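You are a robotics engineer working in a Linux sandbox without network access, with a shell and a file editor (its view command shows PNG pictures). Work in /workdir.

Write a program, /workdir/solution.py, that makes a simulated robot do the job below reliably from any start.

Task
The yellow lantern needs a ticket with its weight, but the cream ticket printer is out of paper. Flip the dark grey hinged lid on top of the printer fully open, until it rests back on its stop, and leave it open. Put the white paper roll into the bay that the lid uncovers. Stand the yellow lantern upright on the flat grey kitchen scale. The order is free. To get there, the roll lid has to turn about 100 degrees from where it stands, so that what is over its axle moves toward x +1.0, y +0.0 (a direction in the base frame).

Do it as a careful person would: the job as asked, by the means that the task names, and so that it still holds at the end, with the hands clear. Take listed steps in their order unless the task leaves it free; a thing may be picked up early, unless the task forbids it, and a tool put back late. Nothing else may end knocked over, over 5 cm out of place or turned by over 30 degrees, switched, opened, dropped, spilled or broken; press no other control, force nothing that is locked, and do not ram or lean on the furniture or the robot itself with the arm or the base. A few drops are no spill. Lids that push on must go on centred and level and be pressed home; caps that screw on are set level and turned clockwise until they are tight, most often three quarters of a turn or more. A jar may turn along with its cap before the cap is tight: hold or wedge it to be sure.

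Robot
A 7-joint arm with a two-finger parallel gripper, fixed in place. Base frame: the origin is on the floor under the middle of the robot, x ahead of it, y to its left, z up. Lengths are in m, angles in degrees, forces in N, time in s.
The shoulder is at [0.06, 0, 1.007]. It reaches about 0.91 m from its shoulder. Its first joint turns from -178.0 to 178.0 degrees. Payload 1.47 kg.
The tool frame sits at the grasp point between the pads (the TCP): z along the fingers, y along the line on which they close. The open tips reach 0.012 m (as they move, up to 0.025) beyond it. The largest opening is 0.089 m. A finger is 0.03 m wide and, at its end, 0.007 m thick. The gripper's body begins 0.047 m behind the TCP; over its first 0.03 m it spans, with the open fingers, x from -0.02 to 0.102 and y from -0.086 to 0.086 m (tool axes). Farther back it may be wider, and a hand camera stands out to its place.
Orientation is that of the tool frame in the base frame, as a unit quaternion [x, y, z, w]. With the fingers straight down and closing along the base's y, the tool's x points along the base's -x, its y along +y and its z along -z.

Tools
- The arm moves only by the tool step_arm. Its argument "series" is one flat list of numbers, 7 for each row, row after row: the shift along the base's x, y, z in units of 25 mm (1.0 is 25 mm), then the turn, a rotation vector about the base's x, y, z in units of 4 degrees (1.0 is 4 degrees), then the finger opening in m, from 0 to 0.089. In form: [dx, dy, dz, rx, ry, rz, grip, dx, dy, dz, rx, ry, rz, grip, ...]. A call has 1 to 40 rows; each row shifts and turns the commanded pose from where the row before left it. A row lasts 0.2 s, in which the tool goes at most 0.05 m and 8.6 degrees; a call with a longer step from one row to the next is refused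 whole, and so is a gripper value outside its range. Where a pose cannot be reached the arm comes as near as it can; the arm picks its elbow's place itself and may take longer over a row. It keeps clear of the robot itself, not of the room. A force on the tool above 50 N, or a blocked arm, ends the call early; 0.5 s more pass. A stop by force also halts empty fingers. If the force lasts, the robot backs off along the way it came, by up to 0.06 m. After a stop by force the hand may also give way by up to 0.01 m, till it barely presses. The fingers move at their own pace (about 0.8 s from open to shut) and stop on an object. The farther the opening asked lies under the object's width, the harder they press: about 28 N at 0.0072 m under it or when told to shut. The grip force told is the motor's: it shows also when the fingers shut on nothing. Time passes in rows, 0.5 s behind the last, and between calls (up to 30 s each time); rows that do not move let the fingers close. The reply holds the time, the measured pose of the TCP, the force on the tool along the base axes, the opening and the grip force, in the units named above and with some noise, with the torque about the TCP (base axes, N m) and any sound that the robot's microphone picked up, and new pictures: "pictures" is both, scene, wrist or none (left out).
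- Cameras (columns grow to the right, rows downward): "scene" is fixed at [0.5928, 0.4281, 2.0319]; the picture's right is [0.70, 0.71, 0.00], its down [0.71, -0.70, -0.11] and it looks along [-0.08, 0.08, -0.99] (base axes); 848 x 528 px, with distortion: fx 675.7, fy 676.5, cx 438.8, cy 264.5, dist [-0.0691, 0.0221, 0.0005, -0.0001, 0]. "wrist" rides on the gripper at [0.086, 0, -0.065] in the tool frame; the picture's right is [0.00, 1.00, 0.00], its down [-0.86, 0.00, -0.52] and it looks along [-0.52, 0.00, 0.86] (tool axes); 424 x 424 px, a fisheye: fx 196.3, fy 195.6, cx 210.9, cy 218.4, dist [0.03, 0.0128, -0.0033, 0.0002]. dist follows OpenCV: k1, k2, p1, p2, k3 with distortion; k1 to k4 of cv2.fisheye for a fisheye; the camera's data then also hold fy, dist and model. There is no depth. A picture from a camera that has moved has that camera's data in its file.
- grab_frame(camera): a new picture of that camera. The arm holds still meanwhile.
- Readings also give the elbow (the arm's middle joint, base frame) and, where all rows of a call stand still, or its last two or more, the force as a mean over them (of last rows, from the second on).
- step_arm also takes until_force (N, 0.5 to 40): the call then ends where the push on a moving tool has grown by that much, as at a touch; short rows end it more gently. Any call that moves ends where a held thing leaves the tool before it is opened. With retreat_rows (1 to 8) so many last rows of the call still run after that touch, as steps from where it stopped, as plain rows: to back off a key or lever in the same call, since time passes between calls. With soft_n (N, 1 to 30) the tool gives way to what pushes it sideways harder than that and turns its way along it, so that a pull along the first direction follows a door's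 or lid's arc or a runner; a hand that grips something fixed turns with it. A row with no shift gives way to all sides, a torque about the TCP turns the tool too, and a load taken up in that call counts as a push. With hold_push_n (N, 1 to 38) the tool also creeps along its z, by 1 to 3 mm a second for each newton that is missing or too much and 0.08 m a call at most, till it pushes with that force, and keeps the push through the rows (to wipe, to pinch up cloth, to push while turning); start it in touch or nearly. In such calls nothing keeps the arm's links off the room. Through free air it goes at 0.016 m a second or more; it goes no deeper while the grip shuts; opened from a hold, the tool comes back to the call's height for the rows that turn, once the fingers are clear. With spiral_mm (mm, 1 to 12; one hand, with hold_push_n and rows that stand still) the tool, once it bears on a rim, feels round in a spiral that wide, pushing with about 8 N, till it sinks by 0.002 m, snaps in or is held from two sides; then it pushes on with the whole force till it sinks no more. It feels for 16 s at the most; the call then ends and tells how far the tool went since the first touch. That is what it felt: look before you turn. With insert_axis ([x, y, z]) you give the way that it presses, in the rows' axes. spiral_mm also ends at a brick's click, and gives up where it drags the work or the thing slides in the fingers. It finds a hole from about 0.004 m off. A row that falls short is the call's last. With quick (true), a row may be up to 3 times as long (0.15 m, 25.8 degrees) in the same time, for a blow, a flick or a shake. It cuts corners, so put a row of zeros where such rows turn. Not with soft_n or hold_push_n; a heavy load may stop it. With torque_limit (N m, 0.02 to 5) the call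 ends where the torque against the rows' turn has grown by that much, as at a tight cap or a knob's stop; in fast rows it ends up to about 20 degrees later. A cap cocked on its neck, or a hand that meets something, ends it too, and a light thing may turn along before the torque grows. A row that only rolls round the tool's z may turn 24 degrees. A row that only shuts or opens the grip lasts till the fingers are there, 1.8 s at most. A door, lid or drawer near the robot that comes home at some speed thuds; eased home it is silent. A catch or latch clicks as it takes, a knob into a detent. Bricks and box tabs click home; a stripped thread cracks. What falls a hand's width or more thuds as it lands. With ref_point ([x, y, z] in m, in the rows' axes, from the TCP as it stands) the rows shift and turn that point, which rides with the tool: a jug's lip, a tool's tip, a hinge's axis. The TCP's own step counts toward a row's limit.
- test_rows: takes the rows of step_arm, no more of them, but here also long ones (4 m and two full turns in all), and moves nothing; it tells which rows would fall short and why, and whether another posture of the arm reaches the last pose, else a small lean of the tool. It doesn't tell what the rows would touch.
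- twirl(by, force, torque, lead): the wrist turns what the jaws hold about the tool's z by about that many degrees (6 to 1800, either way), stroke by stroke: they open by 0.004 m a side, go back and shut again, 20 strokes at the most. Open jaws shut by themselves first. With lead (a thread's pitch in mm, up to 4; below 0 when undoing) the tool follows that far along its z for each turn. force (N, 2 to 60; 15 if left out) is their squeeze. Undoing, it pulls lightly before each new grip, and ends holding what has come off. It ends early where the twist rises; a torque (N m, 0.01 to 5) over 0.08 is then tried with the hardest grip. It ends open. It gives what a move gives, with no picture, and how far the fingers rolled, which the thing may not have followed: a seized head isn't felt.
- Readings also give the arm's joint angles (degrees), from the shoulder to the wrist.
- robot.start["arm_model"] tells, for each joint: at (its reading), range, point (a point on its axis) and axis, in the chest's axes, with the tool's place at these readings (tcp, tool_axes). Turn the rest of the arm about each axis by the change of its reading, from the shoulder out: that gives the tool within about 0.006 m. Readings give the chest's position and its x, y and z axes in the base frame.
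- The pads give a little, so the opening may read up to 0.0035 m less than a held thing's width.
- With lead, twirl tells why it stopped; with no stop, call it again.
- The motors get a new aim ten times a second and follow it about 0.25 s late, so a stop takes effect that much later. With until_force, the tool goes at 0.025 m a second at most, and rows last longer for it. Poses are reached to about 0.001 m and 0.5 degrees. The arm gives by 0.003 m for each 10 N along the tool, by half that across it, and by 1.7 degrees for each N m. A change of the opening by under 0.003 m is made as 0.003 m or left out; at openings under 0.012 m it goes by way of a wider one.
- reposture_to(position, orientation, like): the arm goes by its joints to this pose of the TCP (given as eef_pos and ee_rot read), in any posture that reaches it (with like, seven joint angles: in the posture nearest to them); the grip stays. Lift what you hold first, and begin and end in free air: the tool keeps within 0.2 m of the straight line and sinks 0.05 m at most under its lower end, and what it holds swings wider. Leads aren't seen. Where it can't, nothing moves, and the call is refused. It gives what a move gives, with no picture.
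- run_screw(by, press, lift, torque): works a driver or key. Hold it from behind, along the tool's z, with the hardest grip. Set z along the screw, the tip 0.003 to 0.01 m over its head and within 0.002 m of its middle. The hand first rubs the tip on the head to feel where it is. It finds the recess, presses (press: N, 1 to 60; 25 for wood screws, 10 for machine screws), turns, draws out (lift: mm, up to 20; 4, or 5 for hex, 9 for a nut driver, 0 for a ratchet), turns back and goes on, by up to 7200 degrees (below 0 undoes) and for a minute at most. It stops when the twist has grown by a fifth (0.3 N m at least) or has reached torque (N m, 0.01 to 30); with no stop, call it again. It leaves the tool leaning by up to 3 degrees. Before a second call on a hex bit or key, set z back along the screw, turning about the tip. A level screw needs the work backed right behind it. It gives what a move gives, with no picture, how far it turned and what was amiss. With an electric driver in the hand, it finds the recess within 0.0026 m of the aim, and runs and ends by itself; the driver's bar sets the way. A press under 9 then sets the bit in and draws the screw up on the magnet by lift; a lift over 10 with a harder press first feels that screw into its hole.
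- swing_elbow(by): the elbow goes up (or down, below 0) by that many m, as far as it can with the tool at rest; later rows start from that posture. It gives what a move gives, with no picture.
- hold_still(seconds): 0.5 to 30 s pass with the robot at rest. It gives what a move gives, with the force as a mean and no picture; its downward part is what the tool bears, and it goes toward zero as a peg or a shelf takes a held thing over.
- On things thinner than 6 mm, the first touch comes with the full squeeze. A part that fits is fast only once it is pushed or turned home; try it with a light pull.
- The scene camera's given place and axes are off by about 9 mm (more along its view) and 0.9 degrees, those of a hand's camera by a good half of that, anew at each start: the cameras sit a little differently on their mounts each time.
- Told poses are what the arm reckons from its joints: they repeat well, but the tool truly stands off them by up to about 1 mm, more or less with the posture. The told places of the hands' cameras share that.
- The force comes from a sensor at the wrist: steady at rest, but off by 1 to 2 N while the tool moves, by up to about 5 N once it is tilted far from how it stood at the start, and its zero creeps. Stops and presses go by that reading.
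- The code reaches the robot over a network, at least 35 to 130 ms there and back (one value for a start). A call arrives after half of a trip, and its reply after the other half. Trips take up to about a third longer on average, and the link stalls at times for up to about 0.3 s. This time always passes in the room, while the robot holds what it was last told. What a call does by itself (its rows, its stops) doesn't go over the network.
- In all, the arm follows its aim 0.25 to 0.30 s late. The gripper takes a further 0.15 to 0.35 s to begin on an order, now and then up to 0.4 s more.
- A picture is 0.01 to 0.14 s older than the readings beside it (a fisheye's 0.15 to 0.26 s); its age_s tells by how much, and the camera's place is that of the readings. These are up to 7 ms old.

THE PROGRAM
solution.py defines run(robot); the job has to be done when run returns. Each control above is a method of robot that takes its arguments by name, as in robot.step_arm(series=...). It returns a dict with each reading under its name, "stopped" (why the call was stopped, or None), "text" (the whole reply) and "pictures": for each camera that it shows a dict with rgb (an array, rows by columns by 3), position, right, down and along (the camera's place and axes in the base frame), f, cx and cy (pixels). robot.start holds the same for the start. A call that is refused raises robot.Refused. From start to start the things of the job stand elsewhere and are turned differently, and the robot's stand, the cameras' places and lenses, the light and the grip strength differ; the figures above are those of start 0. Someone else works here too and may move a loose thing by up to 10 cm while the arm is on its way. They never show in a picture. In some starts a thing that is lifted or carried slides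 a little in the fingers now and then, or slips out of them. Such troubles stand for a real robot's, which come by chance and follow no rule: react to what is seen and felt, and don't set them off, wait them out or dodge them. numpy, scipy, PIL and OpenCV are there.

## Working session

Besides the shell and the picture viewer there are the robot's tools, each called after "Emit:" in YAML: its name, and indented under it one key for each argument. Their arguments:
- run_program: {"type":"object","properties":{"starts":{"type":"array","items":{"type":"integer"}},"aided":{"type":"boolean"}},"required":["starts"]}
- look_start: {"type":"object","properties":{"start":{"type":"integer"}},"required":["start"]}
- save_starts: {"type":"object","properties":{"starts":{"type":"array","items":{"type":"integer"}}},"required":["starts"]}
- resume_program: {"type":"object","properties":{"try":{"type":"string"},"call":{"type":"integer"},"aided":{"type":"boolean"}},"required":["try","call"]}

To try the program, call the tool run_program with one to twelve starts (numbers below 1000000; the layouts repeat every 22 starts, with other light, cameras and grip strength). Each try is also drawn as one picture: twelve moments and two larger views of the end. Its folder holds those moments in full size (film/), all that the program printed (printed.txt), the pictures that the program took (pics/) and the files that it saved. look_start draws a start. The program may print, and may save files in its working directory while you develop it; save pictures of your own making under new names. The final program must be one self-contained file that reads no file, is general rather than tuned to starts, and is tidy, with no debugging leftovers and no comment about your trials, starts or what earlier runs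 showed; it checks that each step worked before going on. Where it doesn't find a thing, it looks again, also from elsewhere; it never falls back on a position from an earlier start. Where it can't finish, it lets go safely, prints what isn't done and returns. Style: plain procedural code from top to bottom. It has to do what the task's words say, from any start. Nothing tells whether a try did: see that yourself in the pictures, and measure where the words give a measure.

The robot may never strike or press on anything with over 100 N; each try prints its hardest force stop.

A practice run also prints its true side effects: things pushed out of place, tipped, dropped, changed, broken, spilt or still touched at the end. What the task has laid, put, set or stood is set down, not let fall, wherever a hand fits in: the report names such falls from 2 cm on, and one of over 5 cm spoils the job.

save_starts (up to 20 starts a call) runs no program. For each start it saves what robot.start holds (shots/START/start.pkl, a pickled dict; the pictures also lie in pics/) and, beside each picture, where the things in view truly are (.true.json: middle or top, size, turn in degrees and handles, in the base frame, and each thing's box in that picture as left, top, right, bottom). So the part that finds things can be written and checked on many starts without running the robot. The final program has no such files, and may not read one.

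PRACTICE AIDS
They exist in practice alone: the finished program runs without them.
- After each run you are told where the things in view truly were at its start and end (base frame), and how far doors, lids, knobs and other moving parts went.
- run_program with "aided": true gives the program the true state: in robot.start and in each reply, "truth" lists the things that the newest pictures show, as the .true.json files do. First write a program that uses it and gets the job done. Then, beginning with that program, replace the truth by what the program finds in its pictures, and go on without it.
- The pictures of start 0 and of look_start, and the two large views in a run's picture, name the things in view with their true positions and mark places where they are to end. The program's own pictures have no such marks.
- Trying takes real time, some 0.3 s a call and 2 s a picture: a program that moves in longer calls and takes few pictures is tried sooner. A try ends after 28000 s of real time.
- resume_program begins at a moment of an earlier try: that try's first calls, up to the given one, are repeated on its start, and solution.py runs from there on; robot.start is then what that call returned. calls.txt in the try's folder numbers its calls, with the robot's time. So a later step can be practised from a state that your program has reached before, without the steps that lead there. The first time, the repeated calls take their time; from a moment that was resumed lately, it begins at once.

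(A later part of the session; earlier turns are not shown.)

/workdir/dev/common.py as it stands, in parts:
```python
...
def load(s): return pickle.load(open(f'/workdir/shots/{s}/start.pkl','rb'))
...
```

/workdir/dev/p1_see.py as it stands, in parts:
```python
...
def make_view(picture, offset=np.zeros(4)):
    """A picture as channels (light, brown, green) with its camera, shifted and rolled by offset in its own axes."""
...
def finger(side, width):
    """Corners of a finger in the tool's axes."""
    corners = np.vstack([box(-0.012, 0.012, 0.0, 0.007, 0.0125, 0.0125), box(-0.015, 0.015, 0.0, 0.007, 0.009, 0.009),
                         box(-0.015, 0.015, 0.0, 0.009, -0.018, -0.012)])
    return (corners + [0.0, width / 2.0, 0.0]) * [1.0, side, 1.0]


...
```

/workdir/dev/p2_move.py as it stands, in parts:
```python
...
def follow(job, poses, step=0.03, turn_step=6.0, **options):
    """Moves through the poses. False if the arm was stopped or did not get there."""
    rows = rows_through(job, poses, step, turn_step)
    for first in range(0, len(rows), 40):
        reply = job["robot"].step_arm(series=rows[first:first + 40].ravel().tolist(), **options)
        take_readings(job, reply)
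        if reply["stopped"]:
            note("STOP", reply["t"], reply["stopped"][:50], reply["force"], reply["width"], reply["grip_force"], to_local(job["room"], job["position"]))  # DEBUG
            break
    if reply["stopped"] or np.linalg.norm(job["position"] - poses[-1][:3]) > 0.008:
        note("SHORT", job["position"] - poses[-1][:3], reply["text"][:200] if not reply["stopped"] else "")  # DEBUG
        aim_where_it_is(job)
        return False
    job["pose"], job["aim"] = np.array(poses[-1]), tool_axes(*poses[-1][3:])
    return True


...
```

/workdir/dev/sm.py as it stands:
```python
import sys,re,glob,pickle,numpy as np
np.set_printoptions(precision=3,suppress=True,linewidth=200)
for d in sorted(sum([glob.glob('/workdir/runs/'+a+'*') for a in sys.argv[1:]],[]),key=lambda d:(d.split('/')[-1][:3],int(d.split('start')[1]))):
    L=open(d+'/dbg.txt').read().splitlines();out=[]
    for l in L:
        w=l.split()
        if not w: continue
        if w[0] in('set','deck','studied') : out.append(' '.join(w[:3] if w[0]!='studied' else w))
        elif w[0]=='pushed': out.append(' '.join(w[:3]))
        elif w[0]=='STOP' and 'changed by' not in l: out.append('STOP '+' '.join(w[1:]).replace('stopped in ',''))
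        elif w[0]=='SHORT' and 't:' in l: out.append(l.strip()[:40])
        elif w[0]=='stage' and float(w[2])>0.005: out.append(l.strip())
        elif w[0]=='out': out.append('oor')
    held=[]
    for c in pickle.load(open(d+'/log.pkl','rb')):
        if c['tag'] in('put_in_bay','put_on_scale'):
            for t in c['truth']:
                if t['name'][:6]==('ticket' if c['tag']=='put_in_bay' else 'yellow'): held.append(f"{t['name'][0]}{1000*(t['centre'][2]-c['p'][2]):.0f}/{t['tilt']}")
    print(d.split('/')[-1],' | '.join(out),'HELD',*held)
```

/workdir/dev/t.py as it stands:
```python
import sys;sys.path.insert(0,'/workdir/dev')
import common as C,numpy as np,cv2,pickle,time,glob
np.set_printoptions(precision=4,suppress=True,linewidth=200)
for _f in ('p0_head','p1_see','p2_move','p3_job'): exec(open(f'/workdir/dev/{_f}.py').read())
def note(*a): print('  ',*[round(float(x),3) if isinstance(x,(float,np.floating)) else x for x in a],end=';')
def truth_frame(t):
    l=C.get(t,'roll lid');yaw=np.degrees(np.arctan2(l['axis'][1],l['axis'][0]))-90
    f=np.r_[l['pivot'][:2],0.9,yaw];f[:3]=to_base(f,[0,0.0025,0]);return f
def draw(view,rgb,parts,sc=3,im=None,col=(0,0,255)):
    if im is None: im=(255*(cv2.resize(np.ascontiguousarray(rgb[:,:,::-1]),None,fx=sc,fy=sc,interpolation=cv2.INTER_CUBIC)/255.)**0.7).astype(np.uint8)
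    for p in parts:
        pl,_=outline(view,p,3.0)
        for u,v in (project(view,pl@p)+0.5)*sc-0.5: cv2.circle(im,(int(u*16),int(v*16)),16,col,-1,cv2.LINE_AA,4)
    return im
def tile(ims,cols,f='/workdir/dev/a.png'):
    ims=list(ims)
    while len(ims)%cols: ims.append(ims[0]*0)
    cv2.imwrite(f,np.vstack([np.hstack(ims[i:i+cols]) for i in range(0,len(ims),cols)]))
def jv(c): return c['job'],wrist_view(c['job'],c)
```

Emit:
run_program:
  starts: [7,8,9,10,11,12,13,15,16,17]
  aided: true

```text
start 7: the program ran to its end; ended at 181 s after 104 calls; force stops 0; side effects: none; picture: runs/012_start7/film.png
truly, at the start (base frame, m): roll lid middle [0.793, -0.169, 0.99], turned to -0.0 degrees (shut 0.0, open 100.0); ticket paper roll middle [0.521, -0.087, 0.93], turned 29.0 degrees; yellow tealight lantern middle [0.473, 0.098, 0.967], turned -105.0 degrees; kitchen scale pan top [0.84, 0.178, 0.918], turned -135.0 degrees
truly, at the end (base frame, m): roll lid middle [0.851, -0.229, 1.056], turned to 100.0 degrees (shut 0.0, open 100.0); ticket paper roll middle [0.745, -0.123, 1.015], turned -38.0 degrees; printer roll bay top [0.8, -0.172, 0.912], turned -135.0 degrees; yellow tealight lantern middle [0.844, 0.182, 0.985], turned -78.0 degrees; kitchen scale pan top [0.84, 0.178, 0.918], turned -135.0 degrees; clear key middle [0.703, -0.104, 0.992], slid to -0.0 (shut 0.0, open 0.003); print key middle [0.735, -0.072, 0.992], slid to -0.0 (shut 0.0, open 0.003); printer power switch middle [0.816, 0.009, 0.991], slid to 0.0 (shut 0.0, open 0.012); kitchen scale tare button middle [0.728, 0.213, 0.919], slid to -0.0 (shut 0.0, open 0.002); price ticket printer middle [0.786, -0.081, 1.017], turned -135.0 degrees; olive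 cockroach spray can middle [0.682, -0.265, 1.017], turned -135.0 degrees; kitchen scale middle [0.827, 0.191, 0.909], turned -135.0 degrees
truly, parts that move: roll lid turns from 0 (shut) to 100 (open) degrees: -0 at the start, -0 to 100 on the way, 100 at the end; clear key slides from 0 (shut) to 3 (open) mm: -0 at the start, -0 to -0 on the way, -0 at the end; print key slides from 0 (shut) to 3 (open) mm: -0 at the start, -0 to -0 on the way, -0 at the end; printer power switch slides from 0 (shut) to 12 (open) mm: 0 at the start, 0 to 0 on the way, 0 at the end; kitchen scale tare button slides from 0 (shut) to 2 (open) mm: -0 at the start, -0 to -0 on the way, -0 at the end; test box door turns from 0 (shut) to 115 (open) degrees: 0 at the start, 0 to 0 on the way, 0 at the end
Done: the lantern on the scale
Not done: the lid fully open
Not done: the roll in the bay

start 8: the program ran to its end; ended at 263 s after 136 calls; force stops 0; side effects: none; picture: runs/012_start8/film.png
truly, at the start (base frame, m): roll lid middle [0.793, -0.169, 0.99], turned to -0.0 degrees (shut 0.0, open 100.0); ticket paper roll middle [0.518, 0.149, 0.93], turned 86.0 degrees; yellow tealight lantern middle [0.593, 0.023, 0.967], turned 63.0 degrees; kitchen scale pan top [0.84, 0.178, 0.918], turned -135.0 degrees; olive cockroach spray can middle [0.315, -0.382, 1.215], turned -153.0 degrees; olive cockroach spray can middle [0.324, -0.458, 1.215], turned -133.0 degrees; solar wall light box middle [0.394, -0.377, 1.523], turned -135.0 degrees; solar wall light box middle [0.255, -0.388, 1.523], turned -135.0 degrees
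truly, at the end (base frame, m): roll lid middle [0.852, -0.228, 1.056], turned to 100.0 degrees (shut 0.0, open 100.0); ticket paper roll middle [0.79, -0.167, 0.942], turned 17.0 degrees; printer roll bay top [0.801, -0.171, 0.912], turned -135.0 degrees; yellow tealight lantern middle [0.843, 0.18, 0.985], turned 103.0 degrees; kitchen scale pan top [0.84, 0.178, 0.918], turned -135.0 degrees; clear key middle [0.704, -0.103, 0.992], slid to -0.0 (shut 0.0, open 0.003); print key middle [0.736, -0.071, 0.992], slid to -0.0 (shut 0.0, open 0.003); printer power switch middle [0.817, 0.01, 0.991], slid to 0.0 (shut 0.0, open 0.012); kitchen scale tare button middle [0.728, 0.213, 0.919], slid to -0.0 (shut 0.0, open 0.002); price ticket printer middle [0.787, -0.08, 1.017], turned -135.0 degrees; olive cockroach spray can middle [0.682, -0.265, 1.017], turned -135.0 degrees; kitchen scale middle [0.827, 0.191, 0.909], turned -135.0 degrees
truly, parts that move: roll lid turns from 0 (shut) to 100 (open) degrees: -0 at the start, -0 to 100 on the way, 100 at the end; clear key slides from 0 (shut) to 3 (open) mm: -0 at the start, -0 to -0 on the way, -0 at the end; print key slides from 0 (shut) to 3 (open) mm: -0 at the start, -0 to -0 on the way, -0 at the end; printer power switch slides from 0 (shut) to 12 (open) mm: 0 at the start, 0 to 0 on the way, 0 at the end; kitchen scale tare button slides from 0 (shut) to 2 (open) mm: -0 at the start, -0 to -0 on the way, -0 at the end; test box door turns from 0 (shut) to 115 (open) degrees: 0 at the start, 0 to 0 on the way, 0 at the end
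Done: the lantern on the scale
Done: the lid fully open
Done: the roll in the bay

start 9: the program ran to its end; ended at 212 s after 110 calls; force stops 0; side effects: none; picture: runs/012_start9/film.png
truly, at the start (base frame, m): roll lid middle [0.491, -0.631, 0.99], turned to -0.0 degrees (shut 0.0, open 100.0); ticket paper roll middle [0.324, -0.358, 0.93], turned 93.0 degrees; yellow tealight lantern middle [0.478, -0.247, 0.967], turned 109.0 degrees; kitchen scale pan top [0.77, -0.418, 0.918], turned 180.0 degrees
truly, at the end (base frame, m): roll lid middle [0.492, -0.715, 1.056], turned to 100.0 degrees (shut 0.0, open 100.0); ticket paper roll middle [0.494, -0.631, 0.942], turned 57.0 degrees; yellow tealight lantern middle [0.771, -0.419, 0.985], turned 149.0 degrees; kitchen scale pan top [0.77, -0.418, 0.918], turned 180.0 degrees; clear key middle [0.474, -0.523, 0.992], slid to -0.0 (shut 0.0, open 0.003); print key middle [0.519, -0.522, 0.992], slid to -0.0 (shut 0.0, open 0.003); printer power switch middle [0.634, -0.522, 0.991], slid to 0.0 (shut 0.0, open 0.012); kitchen scale tare button middle [0.715, -0.314, 0.919], slid to -0.0 (shut 0.0, open 0.002); price ticket printer middle [0.549, -0.565, 1.017], turned -180.0 degrees; olive cockroach spray can middle [0.345, -0.62, 1.017], turned 180.0 degrees; kitchen scale middle [0.77, -0.4, 0.909], turned 180.0 degrees
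truly, parts that move: roll lid turns from 0 (shut) to 100 (open) degrees: -0 at the start, -0 to 100 on the way, 100 at the end; clear key slides from 0 (shut) to 3 (open) mm: -0 at the start, -0 to -0 on the way, -0 at the end; print key slides from 0 (shut) to 3 (open) mm: -0 at the start, -0 to -0 on the way, -0 at the end; printer power switch slides from 0 (shut) to 12 (open) mm: 0 at the start, 0 to 0 on the way, 0 at the end; kitchen scale tare button slides from 0 (shut) to 2 (open) mm: -0 at the start, -0 to -0 on the way, -0 at the end; test box door turns from 0 (shut) to 115 (open) degrees: 0 at the start, 0 to 0 on the way, 0 at the end
Done: the lantern on the scale
Done: the lid fully open
Done: the roll in the bay

start 10: the program ran to its end; ended at 441 s after 231 calls; force stops 0; side effects: none; picture: runs/012_start10/film.png
truly, at the start (base frame, m): roll lid middle [0.758, -0.134, 0.99], turned to -0.0 degrees (shut 0.0, open 100.0); ticket paper roll middle [0.433, 0.213, 0.93], turned -130.0 degrees; yellow tealight lantern middle [0.421, 0.05, 0.967], turned -157.0 degrees; kitchen scale pan top [0.805, 0.214, 0.918], turned -135.0 degrees
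truly, at the end (base frame, m): roll lid middle [0.82, -0.193, 1.056], turned to 100.0 degrees (shut 0.0, open 100.0); ticket paper roll middle [0.761, -0.125, 0.942], turned -112.0 degrees; yellow tealight lantern middle [0.494, 0.096, 0.967], turned -174.0 degrees; kitchen scale pan top [0.805, 0.214, 0.918], turned -135.0 degrees; print key middle [0.701, -0.038, 0.992], slid to -0.0 (shut 0.0, open 0.003); clear key middle [0.67, -0.071, 0.992], slid to -0.0 (shut 0.0, open 0.003); printer power switch middle [0.781, 0.044, 0.991], slid to 0.0 (shut 0.0, open 0.012); kitchen scale tare button middle [0.692, 0.248, 0.919], slid to -0.0 (shut 0.0, open 0.002); price ticket printer middle [0.752, -0.046, 1.017], turned -134.0 degrees; olive cockroach spray can middle [0.647, -0.23, 1.017], turned -135.0 degrees; kitchen scale middle [0.792, 0.226, 0.909], turned -135.0 degrees
truly, parts that move: roll lid turns from 0 (shut) to 100 (open) degrees: -0 at the start, -0 to 100 on the way, 100 at the end; clear key slides from 0 (shut) to 3 (open) mm: -0 at the start, -0 to -0 on the way, -0 at the end; print key slides from 0 (shut) to 3 (open) mm: -0 at the start, -0 to -0 on the way, -0 at the end; printer power switch slides from 0 (shut) to 12 (open) mm: 0 at the start, 0 to 0 on the way, 0 at the end; kitchen scale tare button slides from 0 (shut) to 2 (open) mm: -0 at the start, -0 to -0 on the way, -0 at the end
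Not done: the lantern on the scale
Done: the lid fully open
Done: the roll in the bay

start 11: the program ran to its end; ended at 162 s after 82 calls; force stops 0; side effects: none; picture: runs/012_start11/film.png
truly, at the start (base frame, m): roll lid middle [0.793, -0.169, 0.99], turned to -0.0 degrees (shut 0.0, open 100.0); ticket paper roll middle [0.479, -0.041, 0.93], turned 43.0 degrees; yellow tealight lantern middle [0.41, 0.034, 0.967], turned -179.0 degrees; kitchen scale pan top [0.84, 0.178, 0.918], turned -135.0 degrees
truly, at the end (base frame, m): roll lid middle [0.852, -0.228, 1.056], turned to 100.0 degrees (shut 0.0, open 100.0); ticket paper roll middle [0.797, -0.167, 0.942], turned 4.0 degrees; yellow tealight lantern middle [0.84, 0.18, 0.985], turned 103.0 degrees; kitchen scale pan top [0.84, 0.178, 0.918], turned -135.0 degrees; clear key middle [0.704, -0.104, 0.992], slid to -0.0 (shut 0.0, open 0.003); print key middle [0.736, -0.072, 0.992], slid to -0.0 (shut 0.0, open 0.003); printer power switch middle [0.817, 0.01, 0.991], slid to 0.0 (shut 0.0, open 0.012); kitchen scale tare button middle [0.728, 0.213, 0.919], slid to -0.0 (shut 0.0, open 0.002); price ticket printer middle [0.787, -0.081, 1.017], turned -135.0 degrees; olive cockroach spray can middle [0.682, -0.265, 1.017], turned -135.0 degrees; kitchen scale middle [0.827, 0.191, 0.909], turned -135.0 degrees
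truly, parts that move: roll lid turns from 0 (shut) to 100 (open) degrees: -0 at the start, -0 to 100 on the way, 100 at the end; clear key slides from 0 (shut) to 3 (open) mm: -0 at the start, -0 to -0 on the way, -0 at the end; print key slides from 0 (shut) to 3 (open) mm: -0 at the start, -0 to -0 on the way, -0 at the end; printer power switch slides from 0 (shut) to 12 (open) mm: 0 at the start, 0 to 0 on the way, 0 at the end; kitchen scale tare button slides from 0 (shut) to 2 (open) mm: -0 at the start, -0 to -0 on the way, -0 at the end; test box door turns from 0 (shut) to 115 (open) degrees: 0 at the start, 0 to 0 on the way, 0 at the end
Done: the lantern on the scale
Done: the lid fully open
Done: the roll in the bay

start 12: the program ran to its end; ended at 159 s after 83 calls; force stops 0; side effects: none; picture: runs/012_start12/film.png
truly, at the start (base frame, m): roll lid middle [0.793, -0.169, 0.99], turned to -0.0 degrees (shut 0.0, open 100.0); ticket paper roll middle [0.554, -0.109, 0.93], turned 163.0 degrees; yellow tealight lantern middle [0.629, 0.319, 0.967], turned 133.0 degrees; kitchen scale pan top [0.84, 0.178, 0.918], turned -135.0 degrees; olive cockroach spray can middle [0.315, -0.382, 1.215], turned -153.0 degrees
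truly, at the end (base frame, m): roll lid middle [0.855, -0.228, 1.056], turned to 100.0 degrees (shut 0.0, open 100.0); ticket paper roll middle [0.798, -0.168, 0.942], turned 131.0 degrees; yellow tealight lantern middle [0.838, 0.18, 0.985], turned 94.0 degrees; kitchen scale pan top [0.84, 0.178, 0.918], turned -135.0 degrees; clear key middle [0.706, -0.104, 0.992], slid to -0.0 (shut 0.0, open 0.003); print key middle [0.738, -0.072, 0.992], slid to -0.0 (shut 0.0, open 0.003); printer power switch middle [0.818, 0.01, 0.991], slid to 0.0 (shut 0.0, open 0.012); kitchen scale tare button middle [0.728, 0.213, 0.919], slid to -0.0 (shut 0.0, open 0.002); price ticket printer middle [0.789, -0.081, 1.017], turned -134.0 degrees; olive cockroach spray can middle [0.682, -0.265, 1.017], turned -135.0 degrees; kitchen scale middle [0.827, 0.191, 0.909], turned -135.0 degrees
truly, parts that move: roll lid turns from 0 (shut) to 100 (open) degrees: -0 at the start, -0 to 100 on the way, 100 at the end; clear key slides from 0 (shut) to 3 (open) mm: -0 at the start, -0 to -0 on the way, -0 at the end; print key slides from 0 (shut) to 3 (open) mm: -0 at the start, -0 to -0 on the way, -0 at the end; printer power switch slides from 0 (shut) to 12 (open) mm: 0 at the start, 0 to 0 on the way, 0 at the end; kitchen scale tare button slides from 0 (shut) to 2 (open) mm: -0 at the start, -0 to -0 on the way, -0 at the end; test box door turns from 0 (shut) to 115 (open) degrees: 0 at the start, 0 to 0 on the way, 0 at the end
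Done: the lantern on the scale
Done: the lid fully open
Done: the roll in the bay

start 13: the program ran to its end; ended at 210 s after 111 calls; force stops 0; side effects: none; picture: runs/012_start13/film.png
truly, at the start (base frame, m): roll lid middle [0.758, -0.134, 0.99], turned to -0.0 degrees (shut 0.0, open 100.0); ticket paper roll middle [0.527, 0.2, 0.93], turned -155.0 degrees; yellow tealight lantern middle [0.422, 0.118, 0.967], turned -5.0 degrees; kitchen scale pan top [0.805, 0.214, 0.918], turned -135.0 degrees; clear key middle [0.667, -0.066, 0.992], slid to -0.0 (shut 0.0, open 0.003)
truly, at the end (base frame, m): roll lid middle [0.817, -0.192, 1.056], turned to 100.0 degrees (shut 0.0, open 100.0); ticket paper roll middle [0.759, -0.133, 0.942], turned 138.0 degrees; yellow tealight lantern middle [0.805, 0.215, 0.985], turned 16.0 degrees; kitchen scale pan top [0.805, 0.214, 0.918], turned -135.0 degrees; clear key middle [0.668, -0.068, 0.992], slid to -0.0 (shut 0.0, open 0.003); print key middle [0.7, -0.036, 0.992], slid to -0.0 (shut 0.0, open 0.003); printer power switch middle [0.781, 0.045, 0.991], slid to 0.0 (shut 0.0, open 0.012); kitchen scale tare button middle [0.692, 0.248, 0.919], slid to -0.0 (shut 0.0, open 0.002); price ticket printer middle [0.751, -0.045, 1.017], turned -135.0 degrees; olive cockroach spray can middle [0.647, -0.23, 1.017], turned -135.0 degrees; kitchen scale middle [0.792, 0.226, 0.909], turned -135.0 degrees; top ticket cabinet drawer middle [0.62, 0.158, 0.779], slid to 0.0 (shut 0.0, open 0.475)
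truly, parts that move: roll lid turns from 0 (shut) to 100 (open) degrees: -0 at the start, -0 to 100 on the way, 100 at the end; clear key slides from 0 (shut) to 3 (open) mm: -0 at the start, -0 to -0 on the way, -0 at the end; print key slides from 0 (shut) to 3 (open) mm: -0 at the start, -0 to -0 on the way, -0 at the end; printer power switch slides from 0 (shut) to 12 (open) mm: 0 at the start, 0 to 0 on the way, 0 at the end; kitchen scale tare button slides from 0 (shut) to 2 (open) mm: -0 at the start, -0 to -0 on the way, -0 at the end; top ticket cabinet drawer slides from 0 (shut) to 475 (open) mm: 0 at the start, 0 to 0 on the way, 0 at the end; second ticket cabinet drawer slides from 0 (shut) to 475 (open) mm: 0 at the start, 0 to 0 on the way, 0 at the end; test box door turns from 0 (shut) to 115 (open) degrees: 0 at the start, 0 to 0 on the way, 0 at the end
Done: the lantern on the scale
Done: the lid fully open
Done: the roll in the bay

start 15: the program ran to its end; ended at 171 s after 84 calls; force stops 0; side effects: none; picture: runs/012_start15/film.png
truly, at the start (base frame, m): roll lid middle [0.793, -0.169, 0.99], turned to -0.0 degrees (shut 0.0, open 100.0); ticket paper roll middle [0.464, -0.069, 0.93], turned 133.0 degrees; yellow tealight lantern middle [0.573, 0.031, 0.967], turned -24.0 degrees; kitchen scale pan top [0.84, 0.178, 0.918], turned -135.0 degrees; olive cockroach spray can middle [0.315, -0.382, 1.215], turned -153.0 degrees; olive cockroach spray can middle [0.324, -0.458, 1.215], turned -133.0 degrees; olive cockroach spray can middle [0.281, -0.542, 1.215], turned -148.0 degrees; olive cockroach spray can middle [0.333, -0.526, 1.215], turned -148.0 degrees; olive cockroach spray can middle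 [0.196, -0.555, 1.215], turned -101.0 degrees; olive cockroach spray can middle [0.144, -0.566, 1.215], turned -171.0 degrees; olive cockroach spray can middle [0.244, -0.581, 1.215], turned -118.0 degrees; olive cockroach spray can middle [0.47, -0.478, 1.215], turned -151.0 degrees; olive cockroach spray can middle [0.43, -0.519, 1.215], turned -124.0 degrees; olive cockroach spray can middle [0.39, -0.559, 1.215], turned -137.0 degrees; olive cockroach spray can middle [0.195, -0.606, 1.215], turned -100.0 degrees; bulk hose coupler pack middle [0.294, -0.367, 0.915], turned -125.0 degrees
truly, at the end (base frame, m): roll lid middle [0.853, -0.228, 1.056], turned to 100.0 degrees (shut 0.0, open 100.0); ticket paper roll middle [0.794, -0.166, 0.942], turned 108.0 degrees; yellow tealight lantern middle [0.84, 0.18, 0.985], turned 13.0 degrees; kitchen scale pan top [0.84, 0.178, 0.918], turned -135.0 degrees; clear key middle [0.704, -0.104, 0.992], slid to -0.0 (shut 0.0, open 0.003); print key middle [0.736, -0.072, 0.992], slid to -0.0 (shut 0.0, open 0.003); printer power switch middle [0.817, 0.01, 0.991], slid to 0.0 (shut 0.0, open 0.012); kitchen scale tare button middle [0.728, 0.213, 0.919], slid to -0.0 (shut 0.0, open 0.002); price ticket printer middle [0.787, -0.081, 1.017], turned -135.0 degrees; olive cockroach spray can middle [0.682, -0.265, 1.017], turned -135.0 degrees; kitchen scale middle [0.827, 0.191, 0.909], turned -135.0 degrees
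truly, parts that move: roll lid turns from 0 (shut) to 100 (open) degrees: -0 at the start, -0 to 100 on the way, 100 at the end; clear key slides from 0 (shut) to 3 (open) mm: -0 at the start, -0 to -0 on the way, -0 at the end; print key slides from 0 (shut) to 3 (open) mm: -0 at the start, -0 to -0 on the way, -0 at the end; printer power switch slides from 0 (shut) to 12 (open) mm: 0 at the start, 0 to 0 on the way, 0 at the end; kitchen scale tare button slides from 0 (shut) to 2 (open) mm: -0 at the start, -0 to -0 on the way, -0 at the end; test box door turns from 0 (shut) to 115 (open) degrees: 0 at the start, 0 to 0 on the way, 0 at the end
Done: the lantern on the scale
Done: the lid fully open
Done: the roll in the bay

start 16: the program ran to its end; ended at 164 s after 82 calls; force stops 0; side effects: none; picture: runs/012_start16/film.png
truly, at the start (base frame, m): roll lid middle [0.491, -0.631, 0.99], turned to -0.0 degrees (shut 0.0, open 100.0); ticket paper roll middle [0.529, -0.304, 0.93], turned -28.0 degrees; yellow tealight lantern middle [0.66, -0.152, 0.967], turned -91.0 degrees; kitchen scale pan top [0.77, -0.418, 0.918], turned 180.0 degrees; olive cockroach spray can middle [0.002, -0.443, 1.215], turned 162.0 degrees; olive cockroach spray can middle [0.044, -0.621, 1.215], turned 164.0 degrees
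truly, at the end (base frame, m): roll lid middle [0.491, -0.713, 1.056], turned to 100.0 degrees (shut 0.0, open 100.0); ticket paper roll middle [0.493, -0.63, 0.942], turned -85.0 degrees; printer roll bay top [0.495, -0.637, 0.912], turned 180.0 degrees; yellow tealight lantern middle [0.772, -0.419, 0.985], turned -121.0 degrees; kitchen scale pan top [0.77, -0.418, 0.918], turned 180.0 degrees; clear key middle [0.474, -0.52, 0.992], slid to -0.0 (shut 0.0, open 0.003); print key middle [0.519, -0.52, 0.992], slid to -0.0 (shut 0.0, open 0.003); printer power switch middle [0.634, -0.521, 0.991], slid to 0.0 (shut 0.0, open 0.012); kitchen scale tare button middle [0.715, -0.314, 0.919], slid to -0.0 (shut 0.0, open 0.002); price ticket printer middle [0.549, -0.563, 1.017], turned 180.0 degrees; olive cockroach spray can middle [0.345, -0.62, 1.017], turned 180.0 degrees; kitchen scale middle [0.77, -0.4, 0.909], turned 180.0 degrees
truly, parts that move: roll lid turns from 0 (shut) to 100 (open) degrees: -0 at the start, -0 to 100 on the way, 100 at the end; clear key slides from 0 (shut) to 3 (open) mm: -0 at the start, -0 to -0 on the way, -0 at the end; print key slides from 0 (shut) to 3 (open) mm: -0 at the start, -0 to -0 on the way, -0 at the end; printer power switch slides from 0 (shut) to 12 (open) mm: 0 at the start, 0 to 0 on the way, 0 at the end; kitchen scale tare button slides from 0 (shut) to 2 (open) mm: -0 at the start, -0 to -0 on the way, -0 at the end; test box door turns from 0 (shut) to 115 (open) degrees: 0 at the start, 0 to 0 on the way, 0 at the end
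Done: the lantern on the scale
Done: the lid fully open
Done: the roll in the bay

start 17: the program ran to its end; ended at 148 s after 78 calls; force stops 0; side effects: none; picture: runs/012_start17/film.png
truly, at the start (base frame, m): roll lid middle [0.793, -0.169, 0.99], turned to -0.0 degrees (shut 0.0, open 100.0); ticket paper roll middle [0.336, 0.101, 0.93], turned 5.0 degrees; yellow tealight lantern middle [0.6, 0.122, 0.967], turned 55.0 degrees; kitchen scale pan top [0.84, 0.178, 0.918], turned -135.0 degrees; olive cockroach spray can middle [0.315, -0.382, 1.215], turned -153.0 degrees; olive cockroach spray can middle [0.324, -0.458, 1.215], turned -133.0 degrees; olive cockroach spray can middle [0.47, -0.478, 1.215], turned -151.0 degrees; olive cockroach spray can middle [0.43, -0.519, 1.215], turned -124.0 degrees; olive cockroach spray can middle [0.333, -0.526, 1.215], turned -148.0 degrees; olive cockroach spray can middle [0.512, -0.519, 1.215], turned 178.0 degrees; bulk hose coupler pack middle [0.294, -0.367, 0.915], turned -125.0 degrees; olive cockroach spray can middle [0.682, -0.265, 1.017], turned -135.0 degrees; olive cockroach spray can middle [0.281, -0.542, 1.215], turned -148.0 degrees; olive cockroach spray can middle [0.39, -0.559, 1.215], turned -137.0 degrees; clear key middle [0.703, -0.101, 0.992], slid to -0.0 (shut 0.0, open 0.003); olive cockroach spray can middle [0.471, -0.56, 1.215], turned -164.0 degrees
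truly, at the end (base frame, m): roll lid middle [0.852, -0.229, 1.056], turned to 100.0 degrees (shut 0.0, open 100.0); ticket paper roll middle [0.336, 0.101, 0.93], turned 5.0 degrees; printer roll bay top [0.801, -0.173, 0.912], turned -135.0 degrees; yellow tealight lantern middle [0.84, 0.179, 0.985], turned 103.0 degrees; kitchen scale pan top [0.84, 0.178, 0.918], turned -135.0 degrees; clear key middle [0.703, -0.105, 0.992], slid to -0.0 (shut 0.0, open 0.003); print key middle [0.735, -0.073, 0.992], slid to -0.0 (shut 0.0, open 0.003); printer power switch middle [0.816, 0.009, 0.991], slid to 0.0 (shut 0.0, open 0.012); kitchen scale tare button middle [0.728, 0.213, 0.919], slid to -0.0 (shut 0.0, open 0.002); price ticket printer middle [0.786, -0.081, 1.017], turned -135.0 degrees; olive cockroach spray can middle [0.682, -0.265, 1.017], turned -135.0 degrees; kitchen scale middle [0.827, 0.191, 0.909], turned -135.0 degrees
truly, parts that move: roll lid turns from 0 (shut) to 100 (open) degrees: -0 at the start, -0 to 100 on the way, 100 at the end; clear key slides from 0 (shut) to 3 (open) mm: -0 at the start, -0 to -0 on the way, -0 at the end; print key slides from 0 (shut) to 3 (open) mm: -0 at the start, -0 to -0 on the way, -0 at the end; printer power switch slides from 0 (shut) to 12 (open) mm: 0 at the start, 0 to 0 on the way, 0 at the end; kitchen scale tare button slides from 0 (shut) to 2 (open) mm: -0 at the start, -0 to -0 on the way, -0 at the end; test box door turns from 0 (shut) to 115 (open) degrees: 0 at the start, 0 to 0 on the way, 0 at the end
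Done: the lantern on the scale
Done: the lid fully open
Not done: the roll in the bay
```

```bash
cd /workdir; python3 dev/sm.py 012 009
```

```text
009_start1 stage 0 0.0599 | set down -0.0002 | deck -0.0024 | pushed True 100.3107 | STOP row 6: the held thing left the tool; the commanded pose is now the measured one [0.0, -0.7, 1.8] 0.0515 0.0 | set down -0.0007 HELD y-14/0 y-14/0 t-35/0 t-30/6 t-31/4
009_start2 set down 0.0032 | deck -0.0027 | pushed True 100.2149 | set down 0.0003 HELD y-18/0 y-18/0 t-33/0 t-33/0
009_start3 SHORT [-0.0117 -0.0458 -0.0018] t: 6.2 | set down 0.0023 | deck -0.0046 | pushed True 99.8983 | set down 0.0001 HELD y-17/1 y-17/1 t-34/0 t-33/0
009_start4 stage 0 0.0566 | set down 0.0032 | deck -0.0035 | pushed True 99.5506 | STOP row 9: the held thing left the tool; the commanded pose is now the measured one [2.1, 0.2, 0.6] 0.0521 0.0 | STOP row 5: the held thing left the tool; the commanded pose is now the measured one [1.9, 0.0, 0.7] 0.0521 0.1 | STOP row 6: the held thing left the tool; the commanded pose is now the measured one [2.2, -0.5, 0.1] 0.0521 0.0 | set down 0.0181 HELD y-16/3 y-16/3 t-34/0 t-33/0
009_start5 set down 0.001 | deck -0.0033 | pushed True 99.7751 | set down 0.0007 HELD y-15/0 y-15/0 t-34/0 t-34/0
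009_start6 set down 0.0032 | deck -0.0034 | pushed True 99.8088 | set down -0.0001 HELD y-18/1 y-17/1 t-33/0 t-33/0
012_start7 STOP 41.1 row 11: the force on the tool changed b [0.2, -0.4, 1.2] 0.0732 26.9 [-0.2792 0.2774 0.1074] | set down 0.0079 | STOP 64.3 row 10: the force on the tool changed b [0.1, -0.4, 0.8] 0.06 0.1 [-0.1312 0.0008 0.1102] | deck -0.0044 | STOP 88.2 row 12: the force on the tool changed b [0.2, -0.4, 0.1] 0.0 22.5 [-0.0074 -0.0066 0.1913] | pushed True 100.3475 | STOP 121.6 row 11: the held thing left the tool; t [0.2, -0.3, 0.0] 0.0521 0.1 [-0.321 0.0002 0.0956] | STOP 155.0 row 15: the held thing left the tool; t [0.0, -0.2, 0.4] 0.0521 0.1 [-0.1007 -0.0006 0.18 ] HELD y-18/6 y-18/6 t-51/0
012_start8 STOP 43.2 row 13: the force on the tool changed b [0.2, 0.5, 0.7] 0.0736 27.9 [-0.2813 0.2779 0.1036] | set down 0.004 | STOP 67.2 row 11: the force on the tool changed b [-0.2, -0.1, 0.9] 0.0596 0.1 [-0.1293 0.0026 0.1107] | deck -0.004 | STOP 95.1 row 11: the force on the tool changed b [0.6, 0.1, 0.3] 0.0 22.8 [-0.0073 -0.0031 0.1906] | pushed True 99.8109 | STOP 125.0 row 6: the held thing left the tool; th [-0.1, 0.3, 0.2] 0.0517 0.1 [-0.4603 0.0294 0.0966] | STOP 156.1 row 5: the held thing left the tool; th [0.1, 0.2, 0.0] 0.0517 0.1 [-0.4663 0.0327 0.096 ] | STOP 189.0 row 15: the held thing left the tool; t [0.4, 0.3, 0.2] 0.0517 0.1 [-0.3807 0.0194 0.0955] | STOP 236.4 row 16: the force on the tool changed b [0.3, 0.2, 0.1] 0.0636 27.4 [-0.0659 -0.0002 0.0683] | set down 0.0003 HELD y-17/4 y-16/3 t-26/0 t-26/0
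012_start9 STOP 89.5 row 14: the force on the tool changed b [0.2, 0.1, 1.1] 0.0737 23.3 [-0.2796 0.2763 0.1027] | set down 0.0034 | STOP 113.1 row 10: the force on the tool changed b [0.6, 0.1, 2.1] 0.0595 0.1 [-0.1313 -0.0007 0.1109] | deck -0.0038 | STOP 137.8 row 12: the force on the tool changed b [1.4, 0.7, 1.5] 0.0 18.8 [-0.0078 -0.0069 0.1918] | pushed True 100.3475 | STOP 186.7 row 16: the force on the tool changed b [0.5, 0.3, 1.6] 0.0629 23.0 [-0.0645 0.0008 0.067 ] | set down -0.001 HELD y-18/0 y-17/0 t-25/0 t-25/0
012_start10 stage 0 0.0804 | stage 0 0.0115 | deck -0.0014 | pushed True 96.363 | pushed True 96.7953 | pushed True 96.4571 | pushed True 96.4591 | pushed True 96.7641 | stage 0 0.0089 | STOP 276.8 row 16: the force on the tool changed b [0.4, 0.6, 0.2] 0.0636 28.0 [-0.0569 0.0001 0.0679] | set down -0.0001 | pushed True 96.3306 | pushed True 96.441 HELD t-26/0 t-26/0
012_start11 STOP 46.0 row 15: the force on the tool changed b [0.0, -0.2, 0.3] 0.0736 22.7 [-0.2813 0.2764 0.0997] | set down 0.0003 | STOP 68.9 row 10: the force on the tool changed b [-0.1, 0.5, 0.7] 0.0595 0.5 [-0.1325 -0.0016 0.1107] | deck -0.0039 | STOP 92.8 row 11: the force on the tool changed b [0.0, 0.1, -0.3] 0.0 18.9 [-0.0096 -0.0069 0.1914] | pushed True 99.6917 | STOP 137.0 row 16: the force on the tool changed b [-0.2, 0.3, 0.1] 0.064 23.2 [-0.0651 0.0019 0.0681] | set down 0.0001 HELD y-15/0 y-15/0 t-27/0 t-26/0
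012_start12 stage 0 0.0712 | STOP 63.3 row 10: the force on the tool changed b [-0.8, 0.0, 0.8] 0.0597 0.1 [-0.1308 -0.0002 0.1104] | deck -0.0042 | STOP 87.9 row 11: the force on the tool changed b [-0.1, -0.1, 0.0] 0.0 23.1 [-0.0065 -0.0054 0.1919] | pushed True 99.9916 | STOP 133.2 row 16: the force on the tool changed b [-0.1, -0.1, 0.5] 0.0636 27.6 [-0.0629 0.0017 0.0678] | set down -0.0003 HELD y-14/0 t-26/0 t-26/0
012_start13 STOP 85.5 row 13: the force on the tool changed b [0.5, 0.7, 1.7] 0.0736 20.6 [-0.2794 0.2774 0.1023] | set down 0.003 | STOP 108.4 row 10: the force on the tool changed b [-0.6, 0.7, 2.8] 0.0596 0.1 [-0.1306 0.0002 0.111 ] | deck -0.0036 | STOP 131.8 row 10: the force on the tool changed b [0.2, 1.1, 2.5] 0.0 14.8 [-0.0075 -0.0059 0.1916] | pushed True 99.346 | STOP 184.5 row 16: the force on the tool changed b [0.6, 0.3, 1.9] 0.064 20.8 [-0.0638 -0.0003 0.0683] | set down 0.0003 HELD y-17/0 y-18/0 t-26/0 t-26/0 t-26/0
012_start15 STOP 44.7 row 13: the force on the tool changed b [0.8, -1.1, 1.1] 0.0735 27.7 [-0.2768 0.2787 0.1025] | set down 0.0032 | STOP 68.7 row 10: the force on the tool changed b [-0.1, -0.6, 0.3] 0.0595 0.2 [-0.1307 0.0006 0.112 ] | deck -0.0026 | STOP 95.0 row 12: the force on the tool changed b [0.5, -1.4, -0.4] 0.0 22.8 [-0.0065 -0.0069 0.1917] | pushed True 100.4897 | STOP 144.8 row 16: the force on the tool changed b [0.0, -0.6, -0.3] 0.0635 27.9 [-0.0656 0.0006 0.0682] | set down 0.0002 HELD y-18/0 y-18/0 t-25/0 t-26/0
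012_start16 STOP 42.6 row 13: the force on the tool changed b [-0.7, 0.3, 1.1] 0.0736 26.5 [-0.2784 0.2774 0.1031] | set down 0.0038 | STOP 66.1 row 10: the force on the tool changed b [-0.3, -0.5, 1.4] 0.0601 0.1 [-0.131 0.0007 0.1114] | deck -0.0032 | STOP 91.9 row 11: the force on the tool changed b [-0.4, 0.0, 0.8] 0.0 21.9 [-0.0085 -0.0048 0.191 ] | pushed True 100.4305 | STOP 138.0 row 16: the force on the tool changed b [-0.3, -1.2, 1.4] 0.0636 26.5 [-0.0666 0.0009 0.0687] | set down 0.0007 HELD y-15/0 y-16/4 t-27/0 t-27/0
012_start17 stage 0 0.0558 | STOP 48.4 row 15: the force on the tool changed b [1.3, 0.2, 1.2] 0.0736 28.4 [-0.2782 0.2775 0.0996] | set down 0.0003 | deck -0.0038 | STOP 96.8 row 12: the force on the tool changed b [2.2, 0.0, 1.2] 0.0 22.8 [-0.0092 -0.0101 0.191 ] | pushed True 100.2036 HELD y-15/0 y-14/0
```

```bash
cd /workdir && sed -i 's/reply\["stopped"\]\[:50\]/reply["stopped"][:60]/' dev/p2_move.py && sed -i "s/'changed by' not in l/'changed b' not in l/" dev/sm.py; head -60 runs/012_start10/dbg.txt | cut -c1-210
```

```text
   printer 0.8456 1.0
   offset [ 0.0019  0.0005 -0.0011 -0.0489] 0.6316
1 survey t 13.2 [-0.4    0.001  0.299] 57 25 [12, -18, 0, 106, 0, 67, 0] 0.0887 0.0 [('ticket', [0.433, 0.213, 0.93], -130.0, 0), ('yellow', [0.421, 0.05, 0.967], -157.0, 0)]
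   printer 0.8266 0.7692
2 survey t 15.4 [-0.4    0.001  0.299] 59 25 [13, -17, 1, 105, 0, 67, 0] 0.0887 0.1 [('ticket', [0.433, 0.213, 0.93], -130.0, 0), ('yellow', [0.421, 0.05, 0.967], -157.0, 0)]
   scale 0.9206 0.875
   roll 0.9 0.9444 0.9 [-0.0005  0.0002 -0.0005]
   lantern 2.6594 [ 0.4286  0.0541  0.9    23.6726  0.      0.    ]
3 pick_up t 21.7 [-0.428 -0.107  0.186] -21 40 [-13, -30, 36, 128, -24, 74, 92] 0.0887 0.1 [('ticket', [0.433, 0.213, 0.93], -130.0, 0), ('yellow', [0.482, 0.115, 0.967], -154.0, 0)]
   lantern 0.6607 [  0.4872   0.1092   0.9    117.4314   0.       0.    ]
   stage 0 0.0804
4 pick_up t 27.8 [-0.425 -0.029  0.185] 72 40 [36, -37, -23, 145, -9, 31, -8] 0.0887 0.1 [('ticket', [0.433, 0.213, 0.93], -130.0, 0), ('yellow', [0.482, 0.115, 0.967], -154.0, 0)]
   lantern 2.1522 [  0.487    0.1207   0.9    115.8997   0.       0.    ]
   stage 0 0.0115
5 pick_up t 31.3 [-0.434 -0.021  0.151] 71 40 [35, -34, -21, 150, -10, 23, -5] 0.0887 0.1 [('ticket', [0.433, 0.213, 0.93], -130.0, 0), ('yellow', [0.482, 0.115, 0.967], -154.0, 0)]
   lantern 2.4 [  0.4868   0.1182   0.9    115.9289   0.       0.    ]
   stage 1 0.0025
6 pick_up t 34.5 [-0.432 -0.023  0.116] 71 40 [35, -32, -23, 154, -9, 17, -6] 0.0887 0.1 [('ticket', [0.433, 0.213, 0.93], -130.0, 0), ('yellow', [0.482, 0.115, 0.967], -154.0, 0)]
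   lantern 2.7487 [ 0.4867  0.117   0.9    26.4548  0.      0.    ]
   stage 2 0.0012
   STOP 37.0 stopped in row 3: the force on the tool changed by [-0.2, 0.1, 0.1] 0.0887 0.1 [-0.4314 -0.0237  0.0881]
   SHORT [0.0004 0.0008 0.0068] 
7 survey t 44.8 [-0.4 -0.   0.3] 59 25 [32, -18, -15, 105, -6, 68, 4] 0.0887 0.0 [('ticket', [0.433, 0.213, 0.93], -130.0, 0), ('yellow', [0.482, 0.115, 0.967], -154.0, 0)]
   still there [0.     0.0001 0.     0.1904] 0.9423
   roll 0.9 0.9537 0.95 [-0.0008  0.0002 -0.0006]
   lantern 1.6433 [  0.4897   0.1199   0.9    115.7756   0.       0.    ]
8 pick_up t 48.8 [-0.431 -0.02   0.187] 71 40 [35, -36, -19, 144, -8, 30, -6] 0.0887 0.1 [('ticket', [0.433, 0.213, 0.93], -130.0, 0), ('yellow', [0.482, 0.115, 0.967], -154.0, 0)]
   lantern 2.1673 [  0.487    0.1205   0.9    116.8534   0.       0.    ]
   stage 0 0.0028
9 pick_up t 52.0 [-0.433 -0.022  0.152] 72 40 [35, -35, -21, 150, -8, 24, -8] 0.0887 0.0 [('ticket', [0.433, 0.213, 0.93], -130.0, 0), ('yellow', [0.482, 0.115, 0.967], -154.0, 0)]
   lantern 2.4205 [  0.4874   0.1175   0.9    115.7297   0.       0.    ]
   stage 1 0.0029
10 pick_up t 55.3 [-0.431 -0.024  0.117] 71 40 [35, -32, -22, 154, -8, 17, -7] 0.0887 0.0 [('ticket', [0.433, 0.213, 0.93], -130.0, 0), ('yellow', [0.482, 0.115, 0.967], -154.0, 0)]
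   lantern 2.727 [ 0.4857  0.1193  0.9    26.8375  0.      0.    ]
   stage 2 0.0024
   STOP 57.9 stopped in row 3: the force on the tool changed by [-1.3, 0.0, 1.1] 0.0887 0.1 [-0.4327 -0.0235  0.0875]
   SHORT [ 0.0005 -0.0003  0.0062] 
11 survey t 65.8 [-0.401 -0.     0.299] 59 25 [31, -18, -14, 105, -6, 67, 4] 0.0887 0.0 [('ticket', [0.433, 0.213, 0.93], -130.0, 0), ('yellow', [0.483, 0.115, 0.967], -154.0, 0)]
   still there [-0.0001 -0.0001  0.     -0.1015] 0.9423
   roll 0.9 0.9647 0.9 [-0.0009  0.0002 -0.001 ]
   lantern 1.8899 [ 0.4905  0.1196  0.9    26.2805  0.      0.    ]
12 pick_up t 69.8 [-0.431 -0.021  0.187] 71 40 [34, -36, -20, 145, -7, 30, -7] 0.0887 0.0 [('ticket', [0.433, 0.213, 0.93], -130.0, 0), ('yellow', [0.483, 0.115, 0.967], -154.0, 0)]
   lantern 2.1856 [  0.4882   0.1212   0.9    116.6589   0.       0.    ]
   stage 0 0.0028
13 pick_up t 73.0 [-0.433 -0.021  0.151] 72 40 [35, -34, -21, 150, -7, 24, -8] 0.0887 0.0 [('ticket', [0.433, 0.213, 0.93], -130.0, 0), ('yellow', [0.483, 0.115, 0.967], -154.0, 0)]
   lantern 2.4467 [  0.4876   0.1178   0.9    116.6451   0.       0.    ]
   stage 1 0.0034
14 pick_up t 76.2 [-0.431 -0.024  0.117] 72 40 [35, -32, -23, 154, -6, 17, -10] 0.0887 0.0 [('ticket', [0.433, 0.213, 0.93], -130.0, 0), ('yellow', [0.483, 0.115, 0.967], -154.0, 0)]
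   lantern 2.7992 [ 0.4864  0.119   0.9    26.4686  0.      0.    ]
   stage 2 0.0016
   STOP 78.9 stopped in row 3: the force on the tool changed by [-0.4, -0.5, 0.4] 0.0887 0.1 [-0.4332 -0.0235  0.0867]
   SHORT [-0.0006  0.0003  0.0054] 
15 survey t 86.8 [-0.4   -0.001  0.3  ] 59 25 [30, -18, -13, 105, -6, 67, 4] 0.0887 0.1 [('ticket', [0.433, 0.213, 0.93], -130.0, 0), ('yellow', [0.483, 0.115, 0.967], -154.0, 0)]
   still there [-0.0003 -0.0001  0.      0.2136] 0.9327
   roll 0.9 0.9381 0.95 [-0.0009  0.     -0.0008]
   lantern 1.8486 [  0.4906   0.1191   0.9    116.084    0.       0.    ]
16 pick_up t 90.8 [-0.43  -0.022  0.186] 71 40 [33, -35, -18, 144, -6, 30, -8] 0.0887 0.1 [('ticket', [0.433, 0.213, 0.93], -130.0, 0), ('yellow', [0.483, 0.115, 0.967], -154.0, 0)]
   lantern 2.1291 [  0.4881   0.1195   0.9    116.586    0.       0.    ]
   stage 0 0.0025
17 pick_up t 94.0 [-0.432 -0.022  0.151] 72 40 [34, -34, -20, 149, -6, 24, -9] 0.0887 0.1 [('ticket', [0.433, 0.213, 0.93], -130.0, 0), ('yellow', [0.483, 0.115, 0.967], -154.0, 0)]
```

View /workdir/runs/012_start10/film.png

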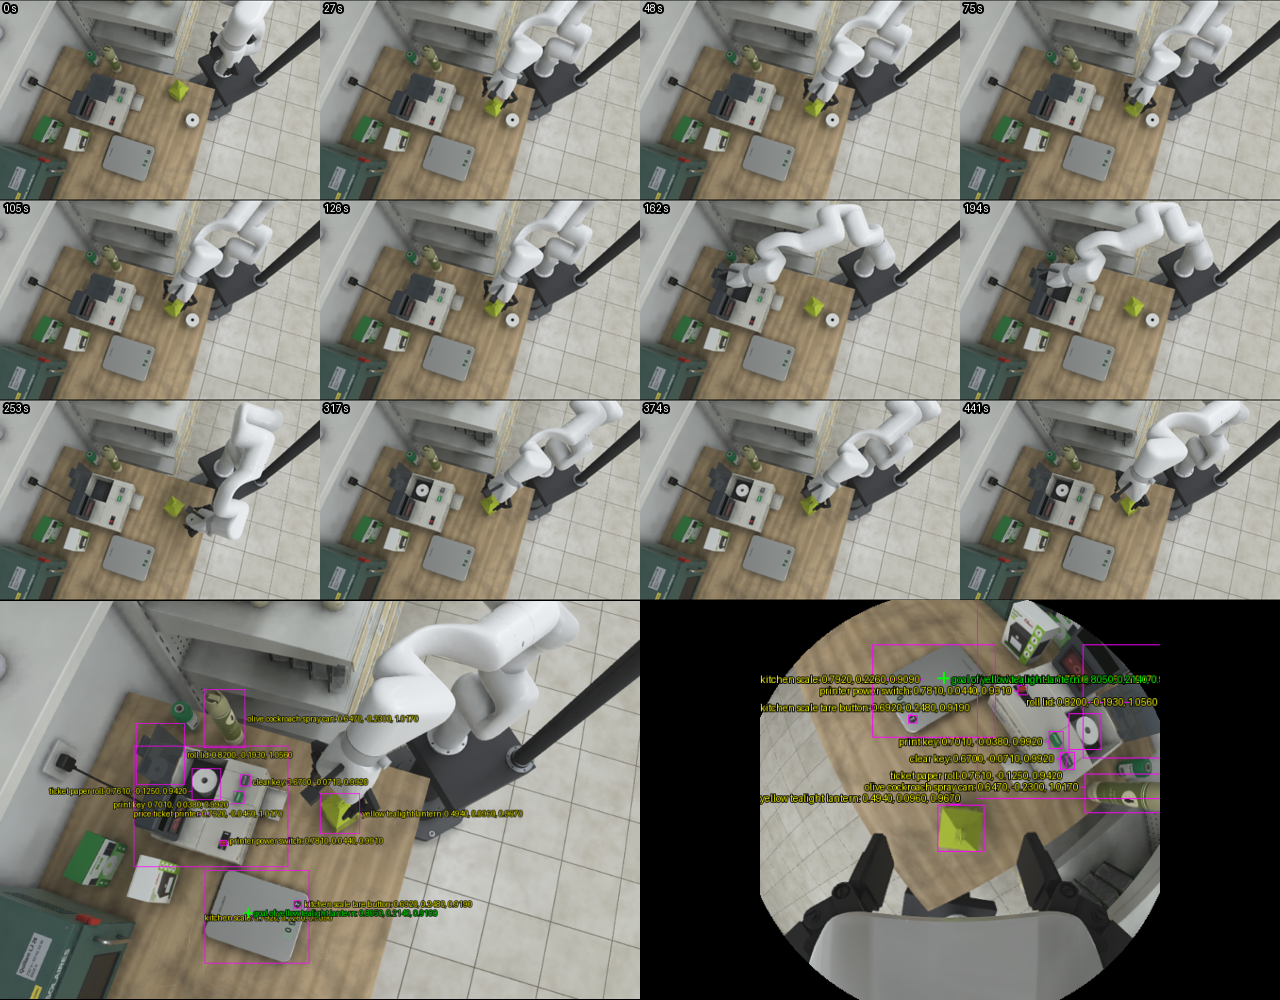

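```bash
cd /workdir/dev && cat > t8.py <<'E'
exec(open('/workdir/dev/t.py').read())
ims=[]
for r in sys.argv[1:]:
    L=pickle.load(open(f'/workdir/runs/{r}/log.pkl','rb'));c=L[0];job=dict(c['job']);off=L[1]['job']['offset']
    pic=dict(c['pictures'][-1],rgb=np.max([p['rgb'] for p in c['pictures']],axis=0))
    print(r,off,{k:pic[k] for k in('f','fy','cx','cy','dist')},(np.array(pic['position'])-job['position'])@job['axes'],np.array(pic['along'])@job['axes'])
    parts=[job['position']+finger(s,job['width'])@job['axes'].T for s in(-1,1)]
    im=draw(make_view(pic,off),pic['rgb'],parts,3)
    ims.append(im[660:1270,60:1210])
tile(ims,1)
E
python3 t8.py 012_start10 012_start11
```

```text
012_start10 [ 0.0019  0.0005 -0.0011 -0.0489] {'f': 196.3, 'fy': 195.6, 'cx': 210.9, 'cy': 218.4, 'dist': array([ 0.03  ,  0.0128, -0.0033,  0.0002])} [ 0.0864  0.0009 -0.0644] [-0.5154 -0.0011  0.8569]
012_start11 [ 0.0015  0.0005 -0.0003  0.1565] {'f': 196.3, 'fy': 195.6, 'cx': 210.9, 'cy': 218.4, 'dist': array([ 0.03  ,  0.0128, -0.0033,  0.0002])} [ 0.0864  0.0011 -0.0647] [-0.5167  0.0009  0.8561]
```

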